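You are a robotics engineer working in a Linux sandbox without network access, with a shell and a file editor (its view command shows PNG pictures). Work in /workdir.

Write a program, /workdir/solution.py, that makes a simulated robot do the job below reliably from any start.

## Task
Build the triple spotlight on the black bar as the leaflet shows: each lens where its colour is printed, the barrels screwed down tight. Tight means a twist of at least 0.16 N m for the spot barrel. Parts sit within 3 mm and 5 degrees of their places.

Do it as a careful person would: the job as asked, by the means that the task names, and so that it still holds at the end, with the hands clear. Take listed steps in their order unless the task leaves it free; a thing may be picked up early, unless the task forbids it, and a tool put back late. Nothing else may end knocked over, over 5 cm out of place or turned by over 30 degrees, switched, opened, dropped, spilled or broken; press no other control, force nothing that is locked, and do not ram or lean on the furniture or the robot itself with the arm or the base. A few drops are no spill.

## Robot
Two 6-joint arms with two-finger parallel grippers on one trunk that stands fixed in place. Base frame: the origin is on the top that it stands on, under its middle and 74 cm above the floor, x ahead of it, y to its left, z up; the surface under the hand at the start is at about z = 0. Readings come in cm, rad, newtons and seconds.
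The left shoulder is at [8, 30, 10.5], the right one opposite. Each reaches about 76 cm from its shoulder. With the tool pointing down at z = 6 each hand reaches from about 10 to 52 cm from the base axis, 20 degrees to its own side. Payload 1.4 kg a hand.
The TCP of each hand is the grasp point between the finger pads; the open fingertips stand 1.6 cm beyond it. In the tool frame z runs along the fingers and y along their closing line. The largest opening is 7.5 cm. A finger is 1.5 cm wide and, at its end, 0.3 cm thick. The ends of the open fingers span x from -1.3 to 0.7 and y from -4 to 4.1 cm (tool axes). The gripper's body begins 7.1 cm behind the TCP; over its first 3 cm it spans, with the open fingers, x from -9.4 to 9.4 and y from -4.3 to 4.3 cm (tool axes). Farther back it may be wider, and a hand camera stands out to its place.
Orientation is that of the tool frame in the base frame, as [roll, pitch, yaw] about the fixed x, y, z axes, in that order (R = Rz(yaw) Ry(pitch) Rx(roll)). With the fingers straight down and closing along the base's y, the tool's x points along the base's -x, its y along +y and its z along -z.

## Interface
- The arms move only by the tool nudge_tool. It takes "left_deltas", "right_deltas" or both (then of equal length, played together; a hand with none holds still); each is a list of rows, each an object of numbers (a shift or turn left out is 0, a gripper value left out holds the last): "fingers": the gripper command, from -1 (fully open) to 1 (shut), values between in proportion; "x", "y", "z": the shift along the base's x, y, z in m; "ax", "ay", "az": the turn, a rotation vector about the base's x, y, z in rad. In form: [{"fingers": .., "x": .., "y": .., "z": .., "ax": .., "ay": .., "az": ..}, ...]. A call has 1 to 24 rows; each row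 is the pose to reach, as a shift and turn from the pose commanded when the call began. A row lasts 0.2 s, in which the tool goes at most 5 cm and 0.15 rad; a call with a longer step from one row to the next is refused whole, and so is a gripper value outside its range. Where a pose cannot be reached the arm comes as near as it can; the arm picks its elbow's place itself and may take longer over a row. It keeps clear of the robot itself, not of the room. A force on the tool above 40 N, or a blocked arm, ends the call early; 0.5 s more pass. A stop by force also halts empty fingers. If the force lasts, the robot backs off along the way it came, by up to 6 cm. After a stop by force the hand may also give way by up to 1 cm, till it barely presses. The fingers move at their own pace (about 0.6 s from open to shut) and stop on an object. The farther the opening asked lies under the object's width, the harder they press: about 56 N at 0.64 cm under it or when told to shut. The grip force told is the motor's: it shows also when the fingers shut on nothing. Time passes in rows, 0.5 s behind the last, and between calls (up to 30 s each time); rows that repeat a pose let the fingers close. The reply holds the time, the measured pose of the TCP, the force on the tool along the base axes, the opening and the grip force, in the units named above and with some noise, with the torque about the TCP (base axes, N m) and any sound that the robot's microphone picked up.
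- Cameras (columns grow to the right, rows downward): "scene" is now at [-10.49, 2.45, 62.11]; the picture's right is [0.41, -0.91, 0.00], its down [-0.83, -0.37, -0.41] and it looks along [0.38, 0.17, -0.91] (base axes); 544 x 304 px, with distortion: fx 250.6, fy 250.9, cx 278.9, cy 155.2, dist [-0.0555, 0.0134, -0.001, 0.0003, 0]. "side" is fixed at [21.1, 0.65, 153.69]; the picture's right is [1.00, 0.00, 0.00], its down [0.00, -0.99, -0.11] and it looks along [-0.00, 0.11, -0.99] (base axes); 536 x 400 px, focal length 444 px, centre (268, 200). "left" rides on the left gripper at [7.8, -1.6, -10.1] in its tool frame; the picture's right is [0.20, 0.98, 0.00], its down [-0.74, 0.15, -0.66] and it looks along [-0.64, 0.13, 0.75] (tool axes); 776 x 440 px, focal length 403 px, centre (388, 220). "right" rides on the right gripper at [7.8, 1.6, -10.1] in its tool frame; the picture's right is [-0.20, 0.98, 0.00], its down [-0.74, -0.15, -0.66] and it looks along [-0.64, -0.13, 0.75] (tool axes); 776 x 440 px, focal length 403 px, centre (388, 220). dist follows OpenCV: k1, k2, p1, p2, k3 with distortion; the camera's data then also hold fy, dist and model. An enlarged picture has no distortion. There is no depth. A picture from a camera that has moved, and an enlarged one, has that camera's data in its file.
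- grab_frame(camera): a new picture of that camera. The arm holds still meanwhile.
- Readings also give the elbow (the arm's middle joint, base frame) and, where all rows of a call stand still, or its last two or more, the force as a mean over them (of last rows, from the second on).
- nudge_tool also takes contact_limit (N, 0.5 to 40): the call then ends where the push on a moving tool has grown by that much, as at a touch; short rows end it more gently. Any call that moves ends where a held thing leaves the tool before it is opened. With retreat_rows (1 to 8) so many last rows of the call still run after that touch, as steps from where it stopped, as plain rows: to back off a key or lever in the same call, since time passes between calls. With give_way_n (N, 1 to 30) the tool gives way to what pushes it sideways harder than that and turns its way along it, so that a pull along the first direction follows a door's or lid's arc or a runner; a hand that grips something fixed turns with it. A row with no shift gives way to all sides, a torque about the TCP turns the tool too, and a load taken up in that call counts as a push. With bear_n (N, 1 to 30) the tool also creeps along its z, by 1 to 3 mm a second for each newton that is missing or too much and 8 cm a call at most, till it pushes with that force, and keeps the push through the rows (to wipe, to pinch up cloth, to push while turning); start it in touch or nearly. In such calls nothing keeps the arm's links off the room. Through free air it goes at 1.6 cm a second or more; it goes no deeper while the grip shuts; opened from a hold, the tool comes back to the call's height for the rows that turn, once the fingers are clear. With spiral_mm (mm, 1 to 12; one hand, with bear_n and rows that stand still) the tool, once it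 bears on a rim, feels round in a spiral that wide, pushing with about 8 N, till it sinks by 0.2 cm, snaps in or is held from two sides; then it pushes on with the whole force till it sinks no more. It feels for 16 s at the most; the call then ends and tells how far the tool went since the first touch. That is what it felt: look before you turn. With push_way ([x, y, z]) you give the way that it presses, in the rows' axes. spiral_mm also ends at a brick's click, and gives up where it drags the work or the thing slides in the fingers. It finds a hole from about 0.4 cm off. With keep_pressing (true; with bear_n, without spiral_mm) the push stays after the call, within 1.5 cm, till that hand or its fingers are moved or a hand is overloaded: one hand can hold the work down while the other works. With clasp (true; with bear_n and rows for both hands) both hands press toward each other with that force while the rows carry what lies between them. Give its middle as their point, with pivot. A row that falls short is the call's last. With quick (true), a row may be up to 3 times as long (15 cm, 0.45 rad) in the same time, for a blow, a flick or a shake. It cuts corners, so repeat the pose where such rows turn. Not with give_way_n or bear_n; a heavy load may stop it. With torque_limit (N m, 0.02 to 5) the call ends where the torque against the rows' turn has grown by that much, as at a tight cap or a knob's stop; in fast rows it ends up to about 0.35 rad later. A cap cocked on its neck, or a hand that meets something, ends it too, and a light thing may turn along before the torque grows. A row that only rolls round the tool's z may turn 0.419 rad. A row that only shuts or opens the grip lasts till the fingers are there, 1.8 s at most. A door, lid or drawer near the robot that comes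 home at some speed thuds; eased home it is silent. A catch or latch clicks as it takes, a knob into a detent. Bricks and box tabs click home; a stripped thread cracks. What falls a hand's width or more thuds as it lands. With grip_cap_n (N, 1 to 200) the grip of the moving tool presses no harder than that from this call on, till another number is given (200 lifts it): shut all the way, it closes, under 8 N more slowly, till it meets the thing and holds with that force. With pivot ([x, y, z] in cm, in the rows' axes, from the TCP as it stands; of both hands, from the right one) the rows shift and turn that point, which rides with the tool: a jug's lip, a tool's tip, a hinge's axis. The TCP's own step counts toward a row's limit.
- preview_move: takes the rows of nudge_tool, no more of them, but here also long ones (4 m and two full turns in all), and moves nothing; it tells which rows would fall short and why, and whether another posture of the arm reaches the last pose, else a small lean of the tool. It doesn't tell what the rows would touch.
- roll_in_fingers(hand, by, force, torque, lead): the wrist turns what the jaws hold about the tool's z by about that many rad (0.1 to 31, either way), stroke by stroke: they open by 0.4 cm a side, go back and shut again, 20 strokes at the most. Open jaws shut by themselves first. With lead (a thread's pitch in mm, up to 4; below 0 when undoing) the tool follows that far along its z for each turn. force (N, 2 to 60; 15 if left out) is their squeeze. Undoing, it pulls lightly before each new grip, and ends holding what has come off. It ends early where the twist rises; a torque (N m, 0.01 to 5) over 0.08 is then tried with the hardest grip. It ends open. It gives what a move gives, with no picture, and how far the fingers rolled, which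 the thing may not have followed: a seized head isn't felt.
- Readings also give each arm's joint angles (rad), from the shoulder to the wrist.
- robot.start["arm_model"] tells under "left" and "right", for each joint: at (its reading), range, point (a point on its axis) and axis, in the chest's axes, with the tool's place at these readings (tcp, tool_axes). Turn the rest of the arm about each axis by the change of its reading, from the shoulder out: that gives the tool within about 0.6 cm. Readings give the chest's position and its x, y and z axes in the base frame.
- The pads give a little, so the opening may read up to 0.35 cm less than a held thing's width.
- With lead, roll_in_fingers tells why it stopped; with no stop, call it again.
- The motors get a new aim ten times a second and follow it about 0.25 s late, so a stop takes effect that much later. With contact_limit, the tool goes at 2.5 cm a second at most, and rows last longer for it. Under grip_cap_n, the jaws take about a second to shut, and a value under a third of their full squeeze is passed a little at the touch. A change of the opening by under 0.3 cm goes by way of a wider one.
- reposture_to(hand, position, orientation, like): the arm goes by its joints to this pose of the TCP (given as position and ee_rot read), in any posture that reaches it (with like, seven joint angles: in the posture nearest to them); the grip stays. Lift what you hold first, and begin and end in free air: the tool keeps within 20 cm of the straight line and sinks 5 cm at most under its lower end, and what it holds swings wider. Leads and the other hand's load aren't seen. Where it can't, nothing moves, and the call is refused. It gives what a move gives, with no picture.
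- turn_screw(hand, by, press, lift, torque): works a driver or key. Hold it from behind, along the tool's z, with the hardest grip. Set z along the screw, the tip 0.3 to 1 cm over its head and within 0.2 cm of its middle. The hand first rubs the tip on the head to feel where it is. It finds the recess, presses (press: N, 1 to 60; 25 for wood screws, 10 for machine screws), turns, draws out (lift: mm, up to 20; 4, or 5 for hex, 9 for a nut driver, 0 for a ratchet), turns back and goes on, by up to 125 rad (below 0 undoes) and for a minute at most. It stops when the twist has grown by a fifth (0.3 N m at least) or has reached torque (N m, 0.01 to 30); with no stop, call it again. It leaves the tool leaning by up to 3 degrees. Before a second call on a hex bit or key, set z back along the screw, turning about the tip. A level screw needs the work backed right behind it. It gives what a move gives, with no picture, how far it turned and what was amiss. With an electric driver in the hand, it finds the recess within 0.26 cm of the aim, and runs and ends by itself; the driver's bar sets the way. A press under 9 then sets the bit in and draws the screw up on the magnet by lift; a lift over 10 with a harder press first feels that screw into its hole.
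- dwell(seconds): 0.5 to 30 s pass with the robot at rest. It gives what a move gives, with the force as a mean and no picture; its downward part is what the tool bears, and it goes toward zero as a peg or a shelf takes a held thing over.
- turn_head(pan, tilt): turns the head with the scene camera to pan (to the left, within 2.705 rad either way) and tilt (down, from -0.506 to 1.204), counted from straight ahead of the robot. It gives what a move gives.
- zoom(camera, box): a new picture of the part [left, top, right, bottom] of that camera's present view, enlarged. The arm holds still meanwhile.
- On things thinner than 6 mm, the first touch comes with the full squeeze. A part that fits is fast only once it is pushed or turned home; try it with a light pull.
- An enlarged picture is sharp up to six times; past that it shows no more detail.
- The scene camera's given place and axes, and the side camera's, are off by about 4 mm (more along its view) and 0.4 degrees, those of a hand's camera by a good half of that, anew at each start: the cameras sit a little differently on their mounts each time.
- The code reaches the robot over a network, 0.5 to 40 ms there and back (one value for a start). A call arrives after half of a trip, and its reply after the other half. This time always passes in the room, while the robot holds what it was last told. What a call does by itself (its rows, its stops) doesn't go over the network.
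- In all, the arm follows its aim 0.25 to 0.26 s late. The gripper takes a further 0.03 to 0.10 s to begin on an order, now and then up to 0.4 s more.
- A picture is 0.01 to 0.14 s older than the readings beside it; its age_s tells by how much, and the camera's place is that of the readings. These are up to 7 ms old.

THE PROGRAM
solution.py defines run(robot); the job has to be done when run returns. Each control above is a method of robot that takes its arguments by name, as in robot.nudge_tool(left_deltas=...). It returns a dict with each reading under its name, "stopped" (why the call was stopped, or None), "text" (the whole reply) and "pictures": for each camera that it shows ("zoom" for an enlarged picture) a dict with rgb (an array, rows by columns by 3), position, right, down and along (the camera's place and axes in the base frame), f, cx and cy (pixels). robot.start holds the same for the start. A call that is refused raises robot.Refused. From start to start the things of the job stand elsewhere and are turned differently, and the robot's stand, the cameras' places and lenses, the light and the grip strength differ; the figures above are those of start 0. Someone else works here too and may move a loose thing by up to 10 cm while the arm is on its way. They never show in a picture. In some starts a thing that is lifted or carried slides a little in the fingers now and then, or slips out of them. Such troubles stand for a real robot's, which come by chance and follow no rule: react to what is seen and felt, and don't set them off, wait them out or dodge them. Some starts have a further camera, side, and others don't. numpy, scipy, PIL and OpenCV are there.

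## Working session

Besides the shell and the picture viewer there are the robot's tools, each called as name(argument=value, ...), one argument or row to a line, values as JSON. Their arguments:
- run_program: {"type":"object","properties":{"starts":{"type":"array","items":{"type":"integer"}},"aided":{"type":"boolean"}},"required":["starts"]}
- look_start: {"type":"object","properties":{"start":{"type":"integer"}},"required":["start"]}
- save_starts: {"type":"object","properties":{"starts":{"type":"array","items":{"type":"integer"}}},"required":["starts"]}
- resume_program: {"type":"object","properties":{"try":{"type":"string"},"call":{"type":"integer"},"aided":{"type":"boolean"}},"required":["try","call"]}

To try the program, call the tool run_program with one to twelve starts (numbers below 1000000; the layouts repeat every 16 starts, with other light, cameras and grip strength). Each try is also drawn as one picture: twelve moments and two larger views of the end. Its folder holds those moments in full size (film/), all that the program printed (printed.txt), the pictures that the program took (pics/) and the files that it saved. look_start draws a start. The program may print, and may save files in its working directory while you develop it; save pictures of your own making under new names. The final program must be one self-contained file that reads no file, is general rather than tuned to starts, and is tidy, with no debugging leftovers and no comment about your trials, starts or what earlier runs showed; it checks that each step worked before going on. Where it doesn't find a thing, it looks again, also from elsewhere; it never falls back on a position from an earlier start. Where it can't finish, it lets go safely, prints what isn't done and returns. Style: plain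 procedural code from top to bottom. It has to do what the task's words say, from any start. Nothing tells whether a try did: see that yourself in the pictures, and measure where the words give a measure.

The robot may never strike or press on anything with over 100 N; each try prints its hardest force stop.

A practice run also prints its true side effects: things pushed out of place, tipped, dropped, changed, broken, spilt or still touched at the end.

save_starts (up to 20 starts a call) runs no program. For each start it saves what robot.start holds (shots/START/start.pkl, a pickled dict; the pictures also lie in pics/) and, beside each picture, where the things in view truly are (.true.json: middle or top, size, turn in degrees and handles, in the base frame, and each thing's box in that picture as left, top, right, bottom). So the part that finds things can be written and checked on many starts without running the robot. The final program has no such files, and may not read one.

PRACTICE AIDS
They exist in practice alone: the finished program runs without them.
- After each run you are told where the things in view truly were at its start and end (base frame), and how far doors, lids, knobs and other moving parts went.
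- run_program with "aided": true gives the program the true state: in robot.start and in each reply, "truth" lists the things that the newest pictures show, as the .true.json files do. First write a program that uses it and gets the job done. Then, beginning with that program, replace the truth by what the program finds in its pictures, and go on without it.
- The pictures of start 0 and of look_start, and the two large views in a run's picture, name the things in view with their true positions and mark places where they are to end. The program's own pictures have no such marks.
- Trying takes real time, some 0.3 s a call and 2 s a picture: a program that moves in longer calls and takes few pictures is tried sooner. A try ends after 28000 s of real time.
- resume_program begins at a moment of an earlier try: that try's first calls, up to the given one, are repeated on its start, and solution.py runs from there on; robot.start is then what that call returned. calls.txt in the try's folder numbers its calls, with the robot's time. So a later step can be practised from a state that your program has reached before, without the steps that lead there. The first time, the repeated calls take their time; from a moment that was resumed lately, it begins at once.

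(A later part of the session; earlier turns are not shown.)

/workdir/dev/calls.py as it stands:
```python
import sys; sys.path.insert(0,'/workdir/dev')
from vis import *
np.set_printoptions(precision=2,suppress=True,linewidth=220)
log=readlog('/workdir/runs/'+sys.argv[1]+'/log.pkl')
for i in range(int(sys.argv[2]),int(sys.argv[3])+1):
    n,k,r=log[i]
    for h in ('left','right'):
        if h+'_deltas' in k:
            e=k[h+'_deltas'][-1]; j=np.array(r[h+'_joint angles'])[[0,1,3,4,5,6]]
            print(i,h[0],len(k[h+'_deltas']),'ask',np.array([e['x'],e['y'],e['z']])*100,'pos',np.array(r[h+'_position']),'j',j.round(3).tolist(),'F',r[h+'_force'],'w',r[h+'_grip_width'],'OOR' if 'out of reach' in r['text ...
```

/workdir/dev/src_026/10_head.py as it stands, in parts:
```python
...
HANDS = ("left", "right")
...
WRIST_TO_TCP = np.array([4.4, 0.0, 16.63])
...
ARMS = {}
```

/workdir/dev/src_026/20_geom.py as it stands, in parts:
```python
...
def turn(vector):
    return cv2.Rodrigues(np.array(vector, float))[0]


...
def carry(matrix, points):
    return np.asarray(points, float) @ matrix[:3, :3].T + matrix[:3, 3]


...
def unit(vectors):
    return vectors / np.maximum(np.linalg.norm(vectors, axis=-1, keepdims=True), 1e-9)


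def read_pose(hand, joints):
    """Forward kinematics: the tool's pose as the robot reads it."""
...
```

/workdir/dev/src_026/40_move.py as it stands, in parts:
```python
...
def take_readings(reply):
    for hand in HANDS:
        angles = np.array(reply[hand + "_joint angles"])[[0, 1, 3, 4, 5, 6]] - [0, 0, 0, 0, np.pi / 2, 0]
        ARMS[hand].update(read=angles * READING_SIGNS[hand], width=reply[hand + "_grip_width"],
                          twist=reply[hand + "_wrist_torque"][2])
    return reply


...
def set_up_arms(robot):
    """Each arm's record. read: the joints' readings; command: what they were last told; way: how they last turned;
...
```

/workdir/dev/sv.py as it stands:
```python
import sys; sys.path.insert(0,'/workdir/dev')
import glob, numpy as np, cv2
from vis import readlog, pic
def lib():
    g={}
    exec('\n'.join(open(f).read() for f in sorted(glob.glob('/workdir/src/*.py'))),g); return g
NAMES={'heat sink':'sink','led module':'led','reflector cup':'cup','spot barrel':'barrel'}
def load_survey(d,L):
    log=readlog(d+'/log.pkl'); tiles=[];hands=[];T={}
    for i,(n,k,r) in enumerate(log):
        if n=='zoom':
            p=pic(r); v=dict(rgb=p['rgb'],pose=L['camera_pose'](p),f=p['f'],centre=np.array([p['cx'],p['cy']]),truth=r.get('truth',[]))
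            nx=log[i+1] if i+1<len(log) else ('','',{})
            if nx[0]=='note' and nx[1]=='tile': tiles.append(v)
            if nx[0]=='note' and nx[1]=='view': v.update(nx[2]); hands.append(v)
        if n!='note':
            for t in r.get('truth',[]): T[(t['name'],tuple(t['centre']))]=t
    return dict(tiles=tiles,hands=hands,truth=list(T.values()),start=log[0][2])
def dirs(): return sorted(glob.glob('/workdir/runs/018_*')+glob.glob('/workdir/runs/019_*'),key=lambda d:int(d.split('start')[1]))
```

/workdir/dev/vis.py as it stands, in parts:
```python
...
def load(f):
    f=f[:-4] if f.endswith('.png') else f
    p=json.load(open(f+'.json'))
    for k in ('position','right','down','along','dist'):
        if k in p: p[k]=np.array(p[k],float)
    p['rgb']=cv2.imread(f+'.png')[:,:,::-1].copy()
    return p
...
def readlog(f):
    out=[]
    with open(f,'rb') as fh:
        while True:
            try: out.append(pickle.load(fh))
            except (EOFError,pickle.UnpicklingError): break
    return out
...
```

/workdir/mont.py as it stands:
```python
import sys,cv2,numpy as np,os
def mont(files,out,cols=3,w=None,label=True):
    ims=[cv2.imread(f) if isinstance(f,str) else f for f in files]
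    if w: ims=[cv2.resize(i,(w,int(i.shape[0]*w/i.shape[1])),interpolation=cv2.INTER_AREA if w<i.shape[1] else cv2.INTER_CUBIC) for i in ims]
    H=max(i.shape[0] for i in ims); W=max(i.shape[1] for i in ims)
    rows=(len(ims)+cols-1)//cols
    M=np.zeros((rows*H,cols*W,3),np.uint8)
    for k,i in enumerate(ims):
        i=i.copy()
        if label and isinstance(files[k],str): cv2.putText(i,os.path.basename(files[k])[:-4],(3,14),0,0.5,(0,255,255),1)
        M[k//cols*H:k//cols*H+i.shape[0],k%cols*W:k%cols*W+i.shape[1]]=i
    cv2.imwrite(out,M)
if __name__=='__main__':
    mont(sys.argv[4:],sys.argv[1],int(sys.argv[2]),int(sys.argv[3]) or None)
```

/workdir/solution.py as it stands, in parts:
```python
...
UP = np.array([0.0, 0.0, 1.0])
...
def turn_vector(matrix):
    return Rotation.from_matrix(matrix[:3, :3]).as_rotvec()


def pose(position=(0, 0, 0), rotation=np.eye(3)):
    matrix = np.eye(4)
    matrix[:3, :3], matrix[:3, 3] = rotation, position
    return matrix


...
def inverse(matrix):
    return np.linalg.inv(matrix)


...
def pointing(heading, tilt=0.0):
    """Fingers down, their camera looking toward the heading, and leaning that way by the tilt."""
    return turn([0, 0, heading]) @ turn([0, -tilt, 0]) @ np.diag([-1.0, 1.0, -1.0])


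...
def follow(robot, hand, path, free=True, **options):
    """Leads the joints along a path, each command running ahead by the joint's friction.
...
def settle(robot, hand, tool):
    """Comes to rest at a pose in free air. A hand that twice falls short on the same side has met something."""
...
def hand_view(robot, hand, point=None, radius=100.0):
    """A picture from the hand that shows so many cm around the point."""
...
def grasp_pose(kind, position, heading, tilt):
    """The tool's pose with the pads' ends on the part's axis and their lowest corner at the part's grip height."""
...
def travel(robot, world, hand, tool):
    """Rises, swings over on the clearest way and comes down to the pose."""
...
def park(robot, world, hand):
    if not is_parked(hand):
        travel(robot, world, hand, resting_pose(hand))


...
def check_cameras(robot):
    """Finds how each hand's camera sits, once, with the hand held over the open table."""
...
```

```bash
cd /workdir; for d in runs/02[456]_*; do n=$(grep -c "leant" $d/trace.txt); [ $n -gt 0 ] && echo $d $n $(grep -o "the [a-z ]* leant on something, up to [0-9]* N" $d/trace.txt | sort -k9,9n | tail -1) first $(grep -m1 leant $d/trace.txt | cut -c1-5); done; python3 dev/calls.py 026_start109 461 472; python3 dev/calls.py 026_start109 500 512; sed -n '/^ 64[2-9]/,/^ 7/p' runs/026_start109/trace.txt | cut -c1-170 | head -40
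```

```text
runs/024_start75 6 the left forearm leant on something, up to 8 N first 349
runs/024_start77 2 the right forearm leant on something, up to 15 N first 470
runs/025_start80 3 the right forearm leant on something, up to 79 N first 476
runs/026_start109 51 the right forearm leant on something, up to 38 N first 465
461 r 4 ask [-0.19 -0.07  2.74] pos [ 33.03 -18.85  11.43] j [0.344, 0.202, 1.639, 1.262, 1.56, 0.276] F [-0.1, 0.4, -2.0] w 6.65  
462 r 18 ask [-15.56 -16.66  -1.75] pos [ 18.25 -36.05  11.  ] j [-0.447, -0.065, 2.046, 1.47, 1.585, 0.014] F [1.0, 1.3, 1.3] w 6.65  
465 r 14 ask [-2.79  0.64 -8.28] pos [ 15.1  -34.92   3.28] j [-0.471, 0.216, 2.262, 1.26, 1.574, -0.037] F [0.1, -0.7, 2.1] w 6.65  
467 r 11 ask [-0.14  0.07 -0.99] pos [ 15.11 -34.94   3.07] j [-0.466, 0.215, 2.269, 1.248, 1.581, -0.033] F [0.5, 0.1, 3.8] w 6.65  
468 r 11 ask [-0.13  0.05 -0.75] pos [ 15.11 -34.88   2.92] j [-0.464, 0.216, 2.272, 1.241, 1.581, -0.026] F [-1.1, 0.4, 5.9] w 6.65  
469 l 2 ask [ 0.52  0.25 -0.19] pos [15.34 46.57 17.76] j [-1.052, -0.201, 1.782, 1.473, 1.58, 0.012] F [-0.3, -0.3, -0.9] w 6.61  
470 l 4 ask [0.13 0.19 0.01] pos [15.53 46.76 17.8 ] j [-1.049, -0.218, 1.792, 1.449, 1.581, 0.016] F [0.1, 2.7, 2.2] w 6.61  
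471 r 2 ask [0.47 0.02 0.62] pos [ 15.17 -34.87   2.93] j [-0.464, 0.213, 2.272, 1.239, 1.578, -0.028] F [-0.1, -0.4, 4.6] w 6.65  
472 r 14 ask [ 4.23 -2.42 11.92] pos [ 18.46 -36.63  12.85] j [-0.435, -0.295, 2.072, 1.407, 1.625, 0.03] F [0.3, -1.0, -2.3] w 6.65  
500 r 13 ask [-3.41  1.08 -4.5 ] pos [ 14.78 -34.8    3.51] j [-0.538, 0.229, 2.26, 1.279, 1.555, 0.019] F [-0.6, -1.1, 2.6] w 6.65  
502 r 11 ask [ 0.09 -0.11 -1.25] pos [ 15.07 -35.1    3.03] j [-0.538, 0.23, 2.26, 1.251, 1.56, 0.024] F [-0.5, 0.2, 4.7] w 6.65  
503 r 11 ask [-0.21  0.12 -0.75] pos [ 14.97 -35.02   2.81] j [-0.539, 0.243, 2.265, 1.246, 1.56, 0.024] F [-0.7, 0.5, 6.3] w 6.65  
505 r 11 ask [-0.28  0.12 -0.72] pos [ 14.95 -35.07   2.37] j [-0.539, 0.237, 2.279, 1.22, 1.564, 0.024] F [-2.1, -0.1, 8.2] w 6.65  
507 r 11 ask [-0.28  0.21 -0.33] pos [ 14.98 -35.04   2.23] j [-0.538, 0.236, 2.285, 1.211, 1.562, 0.03] F [-1.4, 0.5, 9.2] w 6.65  
509 r 11 ask [-0.28  0.13 -0.21] pos [ 14.93 -35.08   2.22] j [-0.539, 0.237, 2.285, 1.211, 1.562, 0.019] F [-2.7, 2.4, 9.8] w 6.65  
511 r 4 ask [-0.02  0.01 -0.56] pos [ 14.93 -35.08   2.21] j [-0.539, 0.237, 2.285, 1.21, 1.562, 0.019] F [-2.1, 1.4, 9.5] w 6.65 OOR 
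512 r 4 ask [-0.03  0.02 -0.53] pos [ 15.01 -35.08   2.12] j [-0.538, 0.237, 2.285, 1.206, 1.562, 0.024] F [-1.6, 1.2, 11.0] w 6.65  
 642   send right {} F [-0.2, 1.2, -1.8] M [-0.03, 0.02, -0.04]  ['hardest press of base, trunk or arm so far: 38 N']
 642  survey 
 665  survey [bar 0.77] ['blue', 'white', 'amber'] [ 334.5 -189.7   -0.     0.     0.    90.3] [('barrel', 43, -26), ('barrel', 37, -43), ('barrel', 15, -49), ('lens', 14
 665  approach right ('lens', 'amber') at [ 14.2 -34.9] seat 2 spot [  6. -60.   0.] cost 30.2 tilt -0.65 head 5.76->6.02  t=1107 real=2318
 666   send right {} F [1.4, 0.8, 0.0] M [0.01, 0.06, 0.03]  ['hardest press of base, trunk or arm so far: 38 N']
 668   sight_part True [lens 0.87] change [ 0.2 -0.4  0.   0.  -0.   0. ] bias [ 0.4  1.4  2.7  0.7 -4.4  2.7]
 668  approach True
 668  pick_up 
 669   send right {} F [-0.2, -1.2, 1.7] M [0.08, 0.03, 0.0]  ['hardest press of base, trunk or arm so far: 38 N']
 670   sight_part True [barrel 0.88,lens 0.78,lens 0.92] change [-1.  -0.2  0.   0.   0.  -0. ] bias [ 0.5  2.   2.7  0.7 -4.4  2.8]
 671   send right {} F [0.3, -0.3, 1.9] M [0.09, 0.03, -0.01]  ['hardest press of base, trunk or arm so far: 38 N']
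 672   sight_part True [lens 0.92] change [ 0.2  0.3 -0.   0.   0.   0.2] bias [ 0.5  2.1  2.7  0.7 -4.4  2.8]
 673    send right {} F [1.1, -0.7, 1.9] M [0.1, 0.02, 0.0]  ['hardest press of base, trunk or arm so far: 38 N']
 673   sink_by 0.30 went 0.33 F [1.1, -0.7, 1.9]
 674    send right {'grip_cap_n': 25} F [0.2, 0.0, 2.0] M [0.07, -0.01, -0.02]  ['hardest press of base, trunk or arm so far: 38 N']
 674   grip True 4.29
 675   send right {} F [0.6, 0.6, -2.2] M [0.01, -0.06, -0.01]  ['hardest press of base, trunk or arm so far: 38 N']
 675  set_down 
 677   send right {} F [-2.0, 4.4, -1.4] M [-0.1, 0.04, -0.01]  ['hardest press of base, trunk or arm so far: 38 N']
 679   send right {} F [0.1, -0.3, 1.6] M [-0.05, 0.05, -0.01]  ['hardest press of base, trunk or arm so far: 38 N']
 680    send right {} F [0.3, -0.3, 0.4] M [0.01, 0.06, 0.01]  ['hardest press of base, trunk or arm so far: 38 N']
 680   sink_by 0.50 went 0.74 F [0.3, -0.3, 0.4]
 681    send right {} F [0.2, 0.0, 1.4] M [0.04, 0.08, -0.02]  ['hardest press of base, trunk or arm so far: 38 N']
 681   sink_by 0.50 went 0.39 F [0.2, 0.0, 1.4]
 682    send right {} F [0.3, -0.9, 1.5] M [0.0, 0.05, -0.06]  ['hardest press of base, trunk or arm so far: 38 N']
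 682   sink_by 0.50 went 0.49 F [0.3, -0.9, 1.5]
 683    send right {} F [-0.9, -0.9, 1.3] M [0.0, 0.07, -0.05]  ['hardest press of base, trunk or arm so far: 38 N']
 683   sink_by 0.50 went 0.53 F [-0.9, -0.9, 1.3]
 684    send right {} F [-0.3, -3.0, 4.9] M [0.05, -0.02, -0.02]  ['hardest press of base, trunk or arm so far: 38 N']
 684   sink_by 0.50 went 0.19 F [-0.3, -3.0, 4.9]
 685    send right {} F [0.4, -1.4, 5.3] M [0.08, -0.07, -0.04]  ['hardest press of base, trunk or arm so far: 38 N']
 685   sink_by 0.50 went 0.05 F [0.4, -1.4, 5.3]
 686   send right {} F [0.2, -0.5, 1.2] M [-0.01, -0.05, -0.04]  ['hardest press of base, trunk or arm so far: 38 N']
 687   send right {} F [0.3, -0.7, 0.8] M [0.03, 0.01, -0.01]  ['hardest press of base, trunk or arm so far: 38 N']
 688   send right {} F [-0.8, 0.6, -2.1] M [-0.04, 0.0, -0.03]  ['hardest press of base, trunk or arm so far: 38 N']
 688  approach right ('lens', 'amber') at [  5.9 -59.8] seat 2 spot None cost 0.2 tilt 0 head 4.71->5.76  t=1165 real=2403
 690   send right {} F [-0.4, -0.4, 1.5] M [0.05, 0.07, 0.02]  ['hardest press of base, trunk or arm so far: 38 N']
 692   sight_part True [lens 0.94] change [ 0.1  3.2  0.  -0.   0.  -0. ] bias [ 0.2  2.8  2.6  0.4 -4.5 -6.5]
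 692  approach True
 692  pick_up 
```

```bash
cd /workdir; ls runs/026_start109/film; python3 - <<'EOF'
import sys; sys.path.insert(0,'dev')
from vis import readlog
log=[e for e in readlog('runs/026_start109/log.pkl') if e[0]!='note']
last=None
for i,(n,k,r) in enumerate(log):
    if 455<i<700 and r and 'truth' in r:
        for t in r['truth']:
            if t['name']=='spot barrel' and t['centre'][0]>30 and t['centre'][1]<-38 and t['centre']!=last: print(i,t['centre']); last=t['centre']
EOF
```

```text
00_0s.png
01_49s.png
02_99s.png
03_187s.png
04_319s.png
05_506s.png
06_835s.png
07_974s.png
08_1177s.png
09_1450s.png
10_1788s.png
11_2015s.png
456 [35.4, -42.6, 3.5]
502 [35.5, -42.7, 3.5]
503 [35.6, -42.7, 3.5]
547 [35.8, -42.8, 3.5]
550 [35.7, -42.8, 3.5]
555 [35.9, -42.9, 3.5]
585 [36.0, -42.9, 3.5]
595 [36.0, -43.0, 3.5]
630 [36.1, -43.0, 3.5]
634 [36.2, -43.0, 3.5]
636 [36.4, -43.0, 3.5]
637 [36.9, -43.2, 3.5]
641 [37.0, -43.2, 3.5]
```

View /workdir/runs/026_start109/film.png

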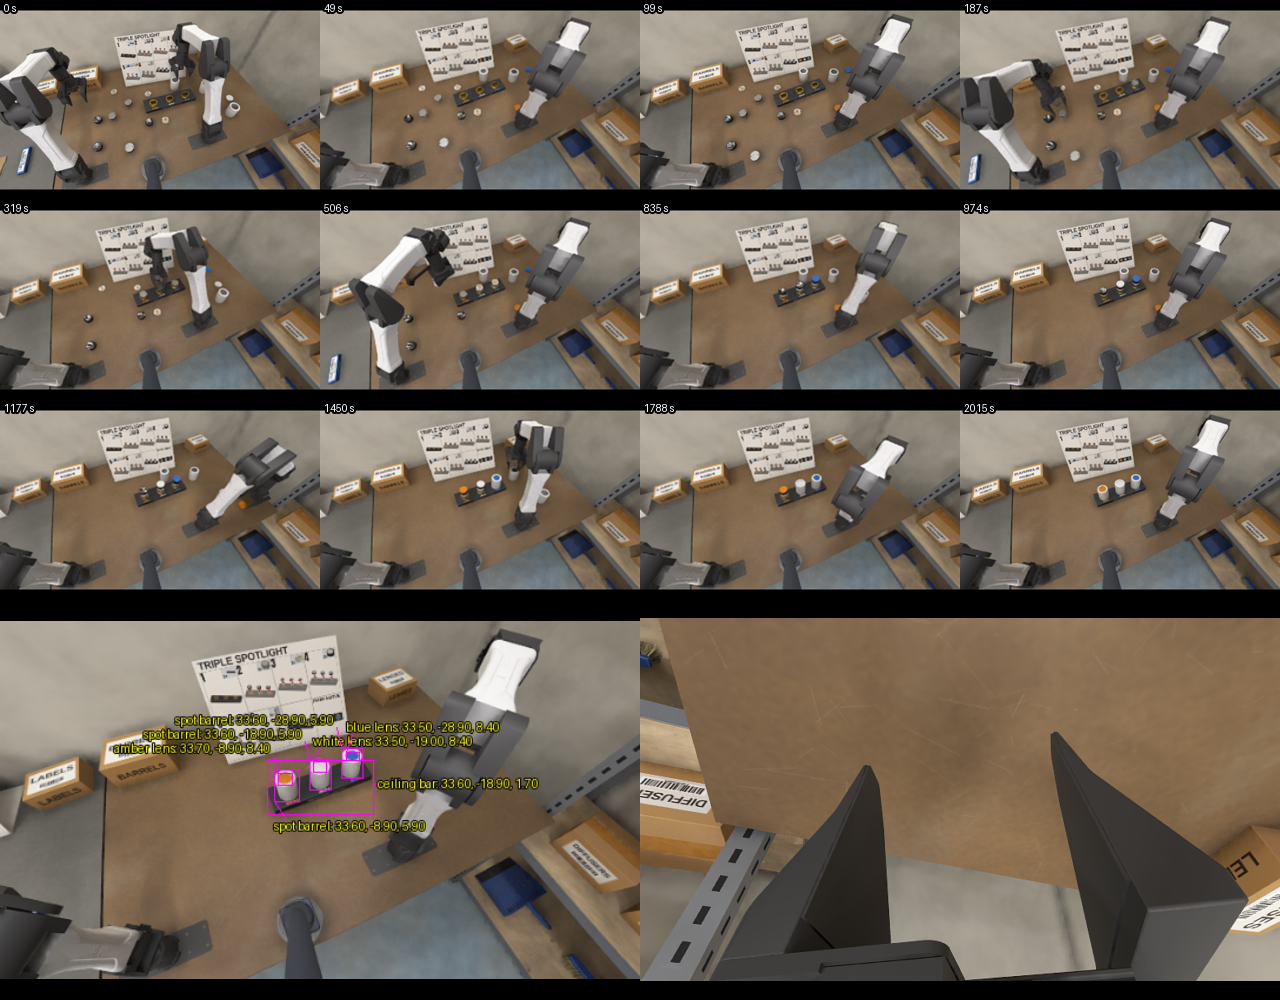

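```bash
cd /workdir; python3 - <<'EOF'
import sys,json,glob,os; sys.path.insert(0,'dev')
from sv import *
from vis import readlog
L=lib(); globals().update(L)
# find pictures in which an arm's wrist is seen from the side
best=[]
for d in sorted(glob.glob('runs/026_*')):
    log=[e for e in readlog(d+'/log.pkl') if e[0]!='note']
    class R: start=log[0][2]
    try: set_up_arms(R)
    except Exception as e: print(e); break
    for i,(n,k,r) in enumerate(log):
        if r and 'left_joint angles' in r: take_readings(r)
        for f in glob.glob(d+'/pics/%03d_*.json'%i):
            J=json.load(open(f))
            if 'position' not in J: continue
            for h in HANDS:
                j=ARMS[h]['read']; T=read_pose(h,j); W=carry(T,-WRIST_TO_TCP); p=np.array(J['position']); Rm=np.array([J['right'],J['down'],J['along']]); q=Rm@(W-p)
                if q[2]<15: continue
                u=J['f']*q[0]/q[2]+J['cx']; v=J['f']*q[1]/q[2]+J['cy']; s=J['f']/q[2]
                side=abs(unit(W-p)@turn([0,0,j[0]])@[0,1,0])
                w,hh=(776,440) if p[2]<50 else (544,304)
                if 8*s<u<w-8*s and 8*s<v<hh-8*s: best.append((side*min(s,12)**.3,side,s,f,h,j.tolist(),u,v))
best.sort(reverse=True)
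import pickle; pickle.dump(best,open('/tmp/best.pkl','wb'))
for b in best[:12]: print(np.round(b[:3],2),b[3:5],np.round(b[5],2),int(b[6]),int(b[7]))
EOF
```

```text
[ 1.22  0.58 13.4 ] ('runs/026_start88/pics/548_zoom.json', 'right') [ 0.72  0.13  1.77  1.29 -0.01 -1.83] 152 183
[ 1.18  0.56 14.51] ('runs/026_start92/pics/163_zoom.json', 'left') [-0.91 -0.24  2.48  0.53  0.46  0.81] 117 138
[ 1.15  0.55 12.6 ] ('runs/026_start95/pics/296_zoom.json', 'left') [-0.79  0.47  1.35  1.18  0.05 -0.71] 369 149
[ 1.14  0.54 11.74] ('runs/026_start88/pics/357_zoom.json', 'left') [-0.56  0.11  2.03  0.8  -0.01 -0.03] 212 199
[ 1.13  0.54 13.94] ('runs/026_start88/pics/565_zoom.json', 'right') [ 0.82  0.09  2.21  1.09 -0.03  0.03] 285 128
[ 1.05  0.5  11.71] ('runs/026_start95/pics/430_zoom.json', 'right') [0.39 0.24 1.72 1.2  0.   0.25] 210 117
[1.   0.58 6.05] ('runs/026_start102/pics/043_scene.json', 'right') [ 1.1   0.15  1.7   1.29  0.   -0.09] 258 118
[0.94 0.58 5.09] ('runs/026_start96/pics/195_scene.json', 'left') [-0.7  -0.09  2.24  1.08  0.17 -0.86] 232 120
[0.94 0.58 4.9 ] ('runs/026_start107/pics/168_scene.json', 'left') [-0.22 -0.08  1.98  1.25  0.02 -0.09] 93 126
[0.92 0.58 4.66] ('runs/026_start88/pics/369_scene.json', 'left') [-0.91  0.54  1.24  1.21 -0.12 -0.7 ] 226 89
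[0.91 0.56 4.89] ('runs/026_start106/pics/098_scene.json', 'left') [-0.71  0.44  1.45  1.18 -0.01 -0.71] 226 73
[0.9  0.56 5.  ] ('runs/026_start102/pics/434_scene.json', 'right') [0.41 0.14 1.74 1.24 0.07 0.91] 327 56
```

```bash
cd /workdir; sed -n 225,230p runs/026_start107/trace.txt | cut -c1-330; python3 dev/calls.py 026_start107 495 508; python3 mont.py /tmp/m.png 2 700 runs/026_start107/pics/498_zoom.png runs/026_start107/o0499.jpg; ls runs/026_start107/o04[89]* runs/026_start107/pics/49*png
```

```text
 495  approach right ('lens', 'amber') at [  0.7 -19.1] seat 2 spot [32.  0.  0.] cost 18.7 tilt -0.65 head 2.49->4.97  t=866 real=1820
 499   sight_part True [lens 0.91] change [ 33.1 -12.8   0.    0.   -0.   -0. ] bias [  1.7  -5.    1.   -1.   10.4 -14.5]
 499  approach False
 499  withdraw 
 505  survey 
 528  survey [bar 0.84] ['blue', 'white', 'amber'] [ 224.5 -106.3   -0.     0.     0.    97.2] [('barrel', 35, -28), ('barrel', 9, -44), ('barrel', 41, -48), ('lens', 1, -19)] {} [4, 4, 3]
496 r 24 ask [-1.41 30.51 -1.97] pos [ 15.2  -18.63  15.25] j [1.031, -0.278, 1.967, 1.491, 1.695, 0.0] F [-0.1, -1.0, -0.5] w 6.56  
497 r 23 ask [-17.62   0.44  -7.56] pos [ -2.28 -18.43   8.43] j [2.344, 0.188, 2.021, 1.475, 1.672, -0.106] F [-1.2, -1.1, 1.3] w 6.56  
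500 l 2 ask [0.06 0.01 0.05] pos [16.11 47.23 17.5 ] j [-1.059, -0.173, 1.77, 1.452, 1.55, 0.012] F [-0.5, 0.3, 0.4] w 6.56  
501 l 4 ask [0. 0. 0.] pos [16.12 47.23 17.5 ] j [-1.059, -0.173, 1.77, 1.452, 1.55, 0.012] F [0.3, 0.7, 0.4] w 6.56  
502 r 2 ask [0.05 0.11 0.79] pos [ -2.23 -18.42   8.47] j [2.344, 0.188, 2.023, 1.477, 1.674, -0.106] F [-0.1, -1.4, -0.2] w 6.56  
503 r 11 ask [-2.9   4.17  8.35] pos [ -4.64 -14.84  16.1 ] j [2.393, -0.164, 1.852, 1.463, 1.792, -0.049] F [0.9, 1.0, -1.2] w 6.56  
504 r 24 ask [ 27.78 -13.67   0.1 ] pos [ 23.28 -27.75  17.14] j [0.216, -0.304, 1.885, 1.433, 1.665, 0.01] F [2.5, 1.3, 1.9] w 6.56  
505 r 18 ask [ -6.03 -21.61   0.32] pos [ 16.17 -48.67  17.02] j [-1.066, -0.094, 1.728, 1.454, 1.581, 0.007] F [-1.3, 2.0, -1.8] w 6.56  
runs/026_start107/o0495.jpg
runs/026_start107/o0499.jpg
runs/026_start107/pics/490_zoom.png
runs/026_start107/pics/492_zoom.png
runs/026_start107/pics/493_zoom.png
runs/026_start107/pics/494_zoom.png
runs/026_start107/pics/496_zoom.png
runs/026_start107/pics/497_zoom.png
runs/026_start107/pics/498_zoom.png
```

View /tmp/m.png

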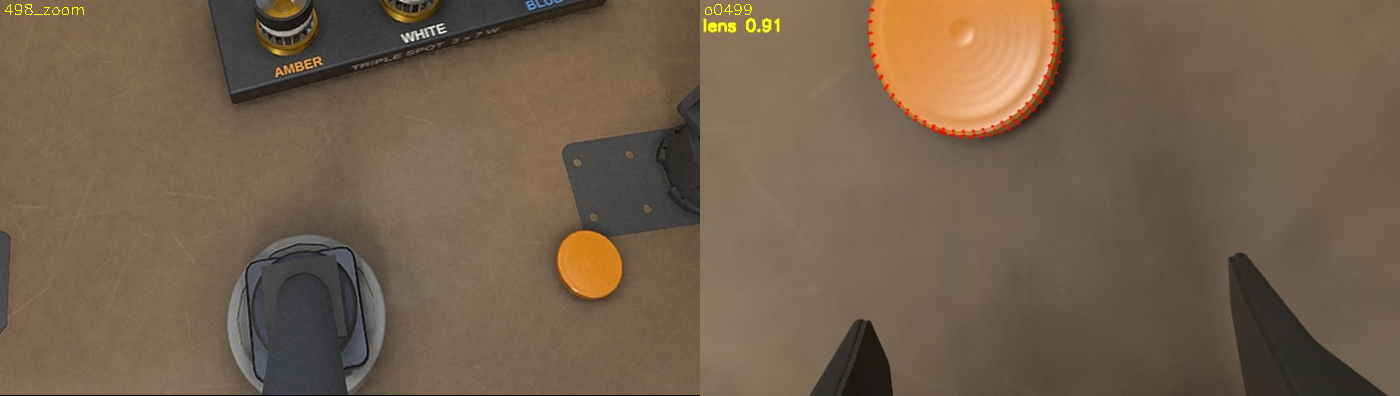

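```bash
cd /workdir; python3 - <<'EOF'
import json,glob
for f in sorted(glob.glob('runs/026_start107/pics/5[0-3]*_*.json')):
    J=json.load(open(f))
    if 'position' in J and J['position'][2]<40: print(f,J)
EOF
cat dev/truth.py | head -40; sed -n 1,200p src/30_track.py | grep -n "^def \|^    \"\"\"" 
```

```text
runs/026_start107/pics/513_zoom.json {'position': [0.85, -24.83, 23.09], 'right': [-0.7519, -0.6474, -0.1247], 'down': [-0.6292, 0.6483, 0.4286], 'along': [-0.1966, 0.4007, -0.8949], 'f': 403.4, 'cx': 388.0, 'cy': 220.0, 'age_s': 0.025}
runs/026_start107/pics/514_zoom.json {'position': [0.85, -24.83, 23.08], 'right': [-0.7519, -0.6475, -0.1245], 'down': [-0.6293, 0.6483, 0.4285], 'along': [-0.1967, 0.4005, -0.8949], 'f': 901.1, 'cx': 400.3, 'cy': 491.4, 'age_s': 0.038}
import sys; sys.path.insert(0,'/workdir/dev')
from vis import *
log=readlog('/workdir/runs/'+sys.argv[1]+'/log.pkl'); a,b=int(sys.argv[2]),int(sys.argv[3]); pat=sys.argv[4] if len(sys.argv)>4 else ''
last=None
for i,(n,k,r) in enumerate(log):
    if a<=i<=b and n!='note':
        t=sorted((x['name'][-6:],tuple(x.get('centre',x.get('top'))),x.get('yaw')) for x in r.get('truth',[]) if pat in x['name'])
        if t!=last and t: print(i,n,t); last=t
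3:def circle(radius, height, centre=0.0, count=56):
4:    """An edge is an array of rows: a point and the direction of the edge there."""
10:def segment(start, end, count):
16:def flanks(radius, bottom, top, eye, centre=0.0, count=5):
17:    """The two straight outlines of a standing cylinder."""
24:def keyed_edges(kind, eye):
25:    """The edges that show how a part is turned: a sink's pins, an LED's notches."""
40:def bar_edges():
52:def edges_of(kind, eye):
61:def solids_of(kind, placed):
67:def hidden(points, eye, solids, margin):
68:    """Which points lie behind one of the cylinders, these being grown by the margin."""
81:def project(view, points):
86:def sample(image, pixels):
91:def in_frame(view, pixels, border=3):
95:def finger_points(width, side):
100:def behind_fingers(view, points):
113:def visible_edges(view, group, placed, blockers=()):
114:    """The edges in view, in the base frame, of a rigid group of (kind, pose within the group)."""
129:def finger_edges(width):
137:def edge_pixels(view, edges):
138:    """Where the edges lie in the picture, and their unit normals there."""
144:def direction_field(rgb, blur):
145:    """Per pixel, the direction of the edge as a doubled angle, its length near 1 on a clear edge."""
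153:def agreement(field, pixels, normals):
159:def pixels_per_cm(view, point):
163:def thinned(view, edges, spacing):
164:    """Edges spread evenly over the picture, about so many cm apart."""
169:def rigid_moves(values, centre):
170:    """The matrices for rows of six values: a shift, and a turn about the centre."""
177:def agreements(view, edges, moves, blur):
178:    """For many small rigid moves, how well the edges then agree with the picture."""
189:def search_moves(view, edges, centre, spread):
190:    """A few likely moves, from a scatter that is narrowed stage by stage."""
```

View /workdir/runs/026_start107/pics/513_zoom.png

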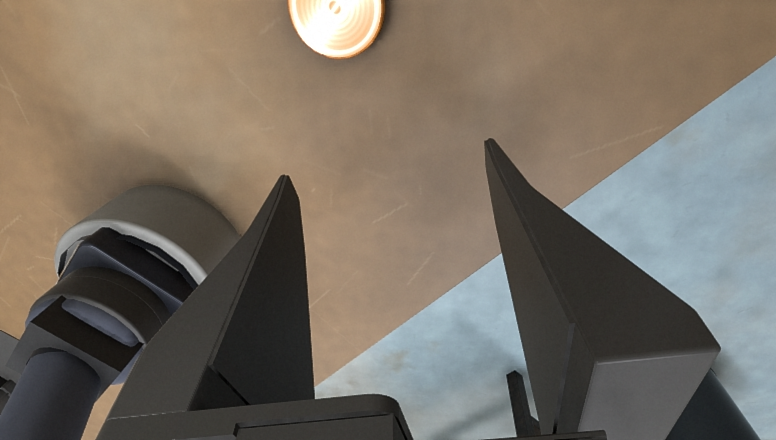

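```bash
cd /workdir; sed -n 200,290p src/30_track.py; cat dev/replay.py
```

```text
    kept = []
    for option in best:
        if len(kept) < 4 and all(np.linalg.norm((option - other) * np.repeat((1, 8), 3)) > 0.5 for other in kept):
            kept.append(option)
    return rigid_moves(np.array(kept), centre)


def search_yaw(view, kind, placed, reach=np.pi / 2):
    """Turns a sink or an LED to where its pins or notches agree best with the picture."""
    if kind not in KEYED:
        return placed
    eye = view["pose"][:3, 3]
    field = direction_field(view["rgb"], max(1.0, 0.04 * pixels_per_cm(view, placed[:3, 3])))
    options, scores = [placed @ upright((0, 0, 0), yaw) for yaw in np.arange(-reach, reach, 0.025)], []
    for option in options:
        rows = np.vstack(keyed_edges(kind, carry(inverse(option), eye)))
        edges = np.c_[carry(option, rows[:, :3]), rows[:, 3:] @ option[:3, :3].T]
        edges = edges[~hidden(edges[:, :3], eye, solids_of(kind, option), -0.04)]
        pixels, normals = edge_pixels(view, edges)
        scores.append(agreement(field, pixels[None], normals)[0] * len(edges))
    return options[int(np.argmax(scores))]


def edge_offsets(image, pixels, normals, reach):
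    """Along each normal, how far off the likeliest edge lies, and how clear it is."""
    steps = np.arange(-reach - 1, reach + 1.01, 0.5)
    line = pixels[:, None] + steps[None, :, None] * normals[:, None]
    along = np.c_[-normals[:, 1], normals[:, 0]][:, None]
    profile = sum(sample(image, line + k * along) for k in (-1.5, 0, 1.5)) / 3
    slope = np.linalg.norm(profile[:, 2:] - profile[:, :-2], axis=2)
    before, here, after = slope[:, :-2], slope[:, 1:-1], slope[:, 2:]
    score = np.where((here >= after) & (here > before), np.sqrt(here) * np.exp(-(steps[2:-2] / reach) ** 2), 0)
    pick = np.arange(len(pixels)), score.argmax(1)
    curve = np.minimum(before[pick] - 2 * here[pick] + after[pick], -1e-9)
    offsets = steps[2:-2][pick[1]] + np.clip(0.25 * (before[pick] - after[pick]) / curve, -0.5, 0.5)
    return offsets, np.clip(here[pick] / 0.35, 0, 1) ** 2 * (score.max(1) > 0)


def fit_edges(view, group, placed, expected, centre, spread, blockers=()):
    """Refines the pose of a group. The spread tells how far it may be shifted from the expected one, and turned.

    Returns the pose and its merit: the share of the edges in view that the picture confirms, less for an unlikely pose.
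    """
    image = cv2.GaussianBlur(np.sqrt(view["rgb"].astype(np.float32)), (0, 0), 1.0)
    scale, change = pixels_per_cm(view, centre), placed @ inverse(expected)
    moved = np.r_[carry(change, centre) - centre, turn_vector(change)]
    for window in np.maximum(np.geomspace(0.2, 0.04, 8) * scale, 2.0):
        edges = visible_edges(view, group, placed, blockers)
        if len(edges) < 20:
            return placed, 0.0
        pixels, normals = edge_pixels(view, edges)
        offsets, clarity = edge_offsets(image, pixels, normals, window)
        local = carry(inverse(view["pose"]), edges[:, :3])
        pull = np.c_[normals, -(normals * local[:, :2]).sum(1) / local[:, 2]] * view["f"] / local[:, 2:]
        pull = pull @ view["pose"][:3, :3].T
        jacobian = np.c_[pull, np.cross(edges[:, :3] - centre - moved[:3], pull)]
        step, noise = np.zeros(6), max(2.2, 0.055 * scale)
        for softness in (0.8, 0.5, 0.35, 0.3, 0.3):
            weights = clarity / (1 + ((offsets - jacobian @ step) / (softness * window)) ** 2) ** 2 / noise ** 2
            step = np.linalg.solve(jacobian.T @ (jacobian * weights[:, None]) + np.diag(spread ** -2.0),
                                   jacobian.T @ (weights * offsets) - moved / spread ** 2)
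        moved += step
        placed = rigid_moves(moved[None], centre)[0] @ expected
    confirmed = np.mean((clarity > 0.25) & (np.abs(offsets - jacobian @ step) < max(1.3, 0.04 * scale)))
    return placed, confirmed - 0.004 * np.sum((moved / spread) ** 2)


def best_of(*fits):
    return max(fits, key=lambda fit: fit[1])


def locate(view, group, expected, centre, doubt, blockers=()):
    """The best pose of a group, and its merit. The doubt is that of its centre's place, of its lean and of its yaw."""
    spread = np.repeat(doubt, (3, 2, 1))
    moves = search_moves(view, visible_edges(view, group, expected, blockers), centre, spread)
    return best_of(*[fit_edges(view, group, move @ expected, expected, centre, spread, blockers)
                     for move in [np.eye(4), *moves]])


def fit_part(view, kind, expected, doubt, yaw_reach=0.0):
    """The same for one part, whose yaw may be off by as much as the given reach."""
    centre = carry(expected, (0, 0, 0.6 * extent(kind)[1]))
    placed, merit = locate(view, alone(kind), expected, centre, doubt)
    if kind not in KEYED or not yaw_reach:
        return placed, merit
    placed = search_yaw(view, kind, placed, yaw_reach)
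    expected = expected @ upright((0, 0, 0), yaw_of(inverse(expected) @ placed))
    return fit_edges(view, alone(kind), placed, expected, centre, np.repeat((*doubt[:2], 0.1), (3, 2, 1)))


"""Replays a logged run through its own solution.py and dumps the state at each hand picture."""
import sys, os, copy, pickle, time, inspect as insp
sys.path.insert(0,'/workdir/dev')
import numpy as np, cv2
cv2.setNumThreads(1)
from vis import readlog
d=sys.argv[1].rstrip('/'); log=[e for e in readlog(d+'/log.pkl') if e[0]!='note']
src=open(d+'/solution.py').read(); src=src[:src.index('class _Log:')]
g={}; exec(compile(src,'old','exec'),g)
import glob
pics=sorted([f for f in glob.glob(d+'/pics/*.png') if not os.path.basename(f).startswith('000_')],key=lambda f:int(os.path.basename(f).split('_')[0]))
PIC={i:f for i,f in zip([i for i,e in enumerate(log) if i and e[2].get('pictures')],pics)}
class End(BaseException): pass
class Fake:
    class Refused(Exception): pass
    def __init__(s): s.n=0; s.start=s.reply(0); s.bad=0
    def reply(s,i):
        r=dict(log[i][2]); 
        if 'pictures' in r:
            r['pictures']={k:dict(v,rgb=cv2.imread(PIC[i] if i else '%s/pics/000_%s.png'%(d,k))[:,:,::-1].copy()) for k,v in r['pictures'].items()}
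        return r
    def __getattr__(s,name):
        def call(**kw):
            s.n+=1
            if s.n>=len(log): raise End()
            if log[s.n][0]!=name: print('diverged at',s.n,name,log[s.n][0]); raise End()
            if name=='zoom' and kw['box']!=log[s.n][1]['box']: s.bad+=1
            return s.reply(s.n)
        return call
R=Fake(); W={}; out=[]
gr=g['withdraw']
def withdraw(robot,world): W['w']=world; gr(robot,world)
g['withdraw']=withdraw
hv=g['hand_view']
def hand_view(robot,hand,*a):
    v=hv(robot,hand,*a); f=sys._getframe(1); loc=f.f_locals
    w={k:x for k,x in W.get('w',{}).items() if k not in('first views','overhang')}
    out.append(copy.deepcopy(dict(n=R.n,png=os.path.abspath(PIC[R.n]),hand=hand,fn=f.f_code.co_name,caller=f.f_back.f_code.co_name,view={k:x for k,x in v.items() if k!='rgb'},arms=g['ARMS'],world=w,
        args={k:loc[k] for k in('seat','reach','doubt','kind','local','thing','spread') if k in loc},truth=log[R.n][2].get('truth',[]))))
    return v
g['hand_view']=hand_view
SETTLE=[]; fo=g['follow']
def follow(robot,hand,path,*a,**k):
    A=g['ARMS'][hand]; r0=A['read'].copy(); c0=A['command'].copy(); who=sys._getframe(1).f_code.co_name; who2=sys._getframe(2).f_code.co_name
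    try: return fo(robot,hand,path,*a,**k)
    finally: SETTLE.append(dict(n=R.n,hand=hand,who=who,who2=who2,start=r0,c0=c0,path=np.array(path),read=A['read'].copy(),way=A['way'].copy(),still=A.get('still',np.zeros(6,bool)).copy(),held=bool(A['held']),miss=(g['read_pose'](hand,A['read'])-g['read_pose'](hand,path[-1]))[:3,3]))
g['follow']=follow
t=time.time()
try: g['run'](R)
except End: pass
except Exception as e: print('exception',repr(e))
pickle.dump(SETTLE,open(d+'/follows.pkl','wb')); pickle.dump(out,open(d+'/views.pkl','wb')); print(d,'calls',R.n,'of',len(log),'box mismatches',R.bad,'views',len(out),'cpu',round(time.time()-t))
```

```bash
cd /workdir; cat > dev/p27.py <<'EOF'
def run(robot):
    import pickle
    set_up_arms(robot)
    world = dict(loose=[], bar=None, colours=None, stacks=[[], [], []], overhang=np.full((1, 1), -10, np.float32))
    check_cameras(robot)
    out = dict(wrist=[], zone=[], lens=[])
    def shot(tag, h='right', point=None, radius=100.0):
        v = hand_view(robot, h, point, radius)
        return dict(tag=tag, view=v, read={k: ARMS[k]['read'].copy() for k in HANDS}, mount=ARMS[h]['mount'].copy())
    try:
        travel(robot, world, 'left', pose((32, 30, 13), pointing(0.0)))
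        travel(robot, world, 'right', pose((30, -8, 18), pointing(np.pi / 2, 0.95)))
        j0 = ARMS['left']['read'].copy()
        for d in ([0, 0], [0, 1.57], [0, -1.57], [0.5, 0]):
            follow(robot, 'left', np.linspace(ARMS['left']['read'], np.r_[j0[:4], d], 16)[1:])
            out['wrist'].append(shot(d, 'right', np.array([34, 30, 26.0]), 14))
        travel(robot, world, 'right', pose((27, -22, 18), pointing(1.95, 0.95)))
        travel(robot, world, 'left', pose((17, 6, 14.5), pointing(-1.15)))
        out['wrist'].append(shot('front', 'right', np.array([17, 6, 27.0]), 14))
        park(robot, world, 'left')
    except (Setback, robot.Refused) as e: print('A', e)
    lens = np.array([0.9, -19.5, 0.0]); h = 'right'
    radial = np.array([np.cos(2.39), np.sin(2.39), 0])
    for tilt, head, off, z in ((-0.35, 2.39, 3, 6), (-0.35, 2.39, 3, 2), (-0.5, 2.39, 1, 5), (-0.5, 2.39, 1, 1.5), (-0.65, 2.39, 1, 1.5), (0, 0.8, 2, 7), (-0.2, 1.4, 2, 6), (0, 3.9, 2, 7), (-0.2, 3.4, 2, 6)):
        try:
            ARMS[h]['fingers'] = -1.0
            T = grasp_pose('lens', lens + off * radial + UP * z, head, tilt)
            travel(robot, world, h, T); settle(robot, h, T)
        except (Setback, robot.Refused) as e: print('C', tilt, head, e)
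        out['lens'].append(shot((tilt, head, off, z)))
    travel(robot, world, h, grasp_pose('lens', lens + 5 * radial + UP * 7, 2.39, -0.35))
    origin = read_pose(h, ARMS[h]['command'])
    for tilt, head, width, side in itertools.product((0, -0.2, -0.35, -0.5, -0.65), (0.8, 1.6, 2.0, 2.39, 2.8, 3.2, 3.9), (7.5, 5.2), (0,)):
        offs, rows = [], []
        for off, z in [(6, 6), (6, 2)] + [(o, 0) for o in np.arange(6, -4.6, -0.5)]:
            t = grasp_pose('lens', lens + off * radial + UP * z, head, tilt)
            v = np.r_[(t - origin)[:3, 3] / 100, turn_vector(t @ inverse(origin)), 1 - width / 3.75]
            rows.append(dict(zip(("x", "y", "z", "ax", "ay", "az", "fingers"), v.tolist()))); offs.append(off)
        try: r = robot.preview_move(right_deltas=rows)['text']
        except robot.Refused as e: r = 'REFUSED %s' % e
        out['zone'].append((tilt, head, width, offs, r))
    pickle.dump((out, {k: ARMS[k] for k in HANDS}), open('probe.pkl', 'wb'))
EOF
cp solution.py dev/solution_026.py; cat src/*.py dev/p27.py > solution.py; python3 -c "import ast;ast.parse(open('/workdir/solution.py').read())"
```

```text
(no output)
```

run_program(
  starts=[139,155],
  aided=true,
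)

```text
start 139: the program ran to its end; ended at 123 s after 120 calls; force stops 0; side effects: none; picture: runs/027_start139/film.png
truly, at the start (base frame, cm): ceiling bar middle [22.4, -11.0, 1.7], turned -83.0 degrees; heat sink middle [35.5, -0.7, 1.8], turned 163.0 degrees; led module middle [11.0, 12.1, 0.6], turned 126.0 degrees; reflector cup middle [10.3, 4.2, 1.2], turned 125.0 degrees; amber lens middle [0.9, -19.5, 0.6], turned 1.0 degrees; heat sink middle [-4.1, 22.2, 1.8], turned -32.0 degrees; led module middle [24.9, 43.4, 0.6], turned -116.0 degrees; reflector cup middle [31.5, 11.9, 1.2], turned -84.0 degrees; white lens middle [25.5, -52.9, 0.6], turned 24.0 degrees; heat sink middle [26.9, 34.4, 1.8], turned -130.0 degrees; led module middle [28.5, 24.2, 0.6], turned 96.0 degrees; reflector cup middle [22.7, 17.2, 1.2], turned 36.0 degrees; blue lens middle [36.3, -15.7, 0.6], turned 91.0 degrees; spot barrel middle [35.1, -28.3, 3.5], turned 31.0 degrees; spot barrel middle [41.6, -48.4, 3.5], turned 31.0 degrees; spot barrel middle [8.7, -44.8, 3.5], turned -135.0 degrees
truly, at the end (base frame, cm): ceiling bar middle [22.4, -11.0, 1.7], turned -83.0 degrees; heat sink middle [35.5, -0.7, 1.8], turned 163.0 degrees; led module middle [11.0, 12.1, 0.6], turned 126.0 degrees; reflector cup middle [10.3, 4.2, 1.2], turned 125.0 degrees; amber lens middle [0.9, -19.5, 0.6], turned 1.0 degrees; heat sink middle [-4.1, 22.2, 1.8], turned -32.0 degrees; led module middle [24.9, 43.4, 0.6], turned -116.0 degrees; reflector cup middle [31.5, 11.9, 1.2], turned -84.0 degrees; white lens middle [25.5, -52.9, 0.6], turned 24.0 degrees; heat sink middle [26.9, 34.4, 1.8], turned -130.0 degrees; led module middle [28.5, 24.2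, 0.6], turned 96.0 degrees; reflector cup middle [22.7, 17.2, 1.2], turned 36.0 degrees; blue lens middle [36.3, -15.7, 0.6], turned 91.0 degrees; spot barrel middle [35.1, -28.3, 3.5], turned 31.0 degrees; spot barrel middle [41.6, -48.4, 3.5], turned 31.0 degrees; spot barrel middle [8.7, -44.8, 3.5], turned -135.0 degrees
A a place is out of the right arm's reach
C -0.35 2.39 the right arm was stopped: stopped in row 3 (right hand): the arm was blocked (forearm on the robot's body); the commanded pose is now the measured one
C -0.2 1.4 the right hand is held up short of its place

start 155: the program ran to its end; ended at 118 s after 118 calls; force stops 0; side effects: none; picture: runs/027_start155/film.png
truly, at the start (base frame, cm): ceiling bar middle [22.4, -11.0, 1.7], turned -83.0 degrees; heat sink middle [35.5, -0.7, 1.8], turned 163.0 degrees; led module middle [11.0, 12.1, 0.6], turned 126.0 degrees; reflector cup middle [10.3, 4.2, 1.2], turned 125.0 degrees; amber lens middle [0.9, -19.5, 0.6], turned 1.0 degrees; heat sink middle [-4.1, 22.2, 1.8], turned -32.0 degrees; led module middle [24.9, 43.4, 0.6], turned -116.0 degrees; reflector cup middle [31.5, 11.9, 1.2], turned -84.0 degrees; white lens middle [25.5, -52.9, 0.6], turned 24.0 degrees; heat sink middle [26.9, 34.4, 1.8], turned -130.0 degrees; led module middle [28.5, 24.2, 0.6], turned 96.0 degrees; reflector cup middle [22.7, 17.2, 1.2], turned 36.0 degrees; blue lens middle [36.3, -15.7, 0.6], turned 91.0 degrees; spot barrel middle [35.1, -28.3, 3.5], turned 31.0 degrees; spot barrel middle [41.6, -48.4, 3.5], turned 31.0 degrees; spot barrel middle [8.7, -44.8, 3.5], turned -135.0 degrees
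truly, at the end (base frame, cm): ceiling bar middle [22.4, -11.0, 1.7], turned -83.0 degrees; heat sink middle [35.5, -0.7, 1.8], turned 163.0 degrees; led module middle [11.0, 12.1, 0.6], turned 126.0 degrees; reflector cup middle [10.3, 4.2, 1.2], turned 125.0 degrees; amber lens middle [0.9, -19.5, 0.6], turned 1.0 degrees; heat sink middle [-4.1, 22.2, 1.8], turned -32.0 degrees; led module middle [24.9, 43.4, 0.6], turned -116.0 degrees; reflector cup middle [31.5, 11.9, 1.2], turned -84.0 degrees; white lens middle [25.5, -52.9, 0.6], turned 24.0 degrees; heat sink middle [26.9, 34.4, 1.8], turned -130.0 degrees; led module middle [28.5, 24.2, 0.6], turned 96.0 degrees; reflector cup middle [22.7, 17.2, 1.2], turned 36.0 degrees; blue lens middle [36.3, -15.7, 0.6], turned 91.0 degrees; spot barrel middle [35.1, -28.3, 3.5], turned 31.0 degrees; spot barrel middle [41.6, -48.4, 3.5], turned 31.0 degrees; spot barrel middle [8.7, -44.8, 3.5], turned -135.0 degrees
A a place is out of the right arm's reach
C -0.35 2.39 the right arm was stopped: stopped in row 3 (right hand): the arm was blocked (forearm on the robot's body); the commanded pose is now the measured one
C -0.2 1.4 the right hand is held up short of its place
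```

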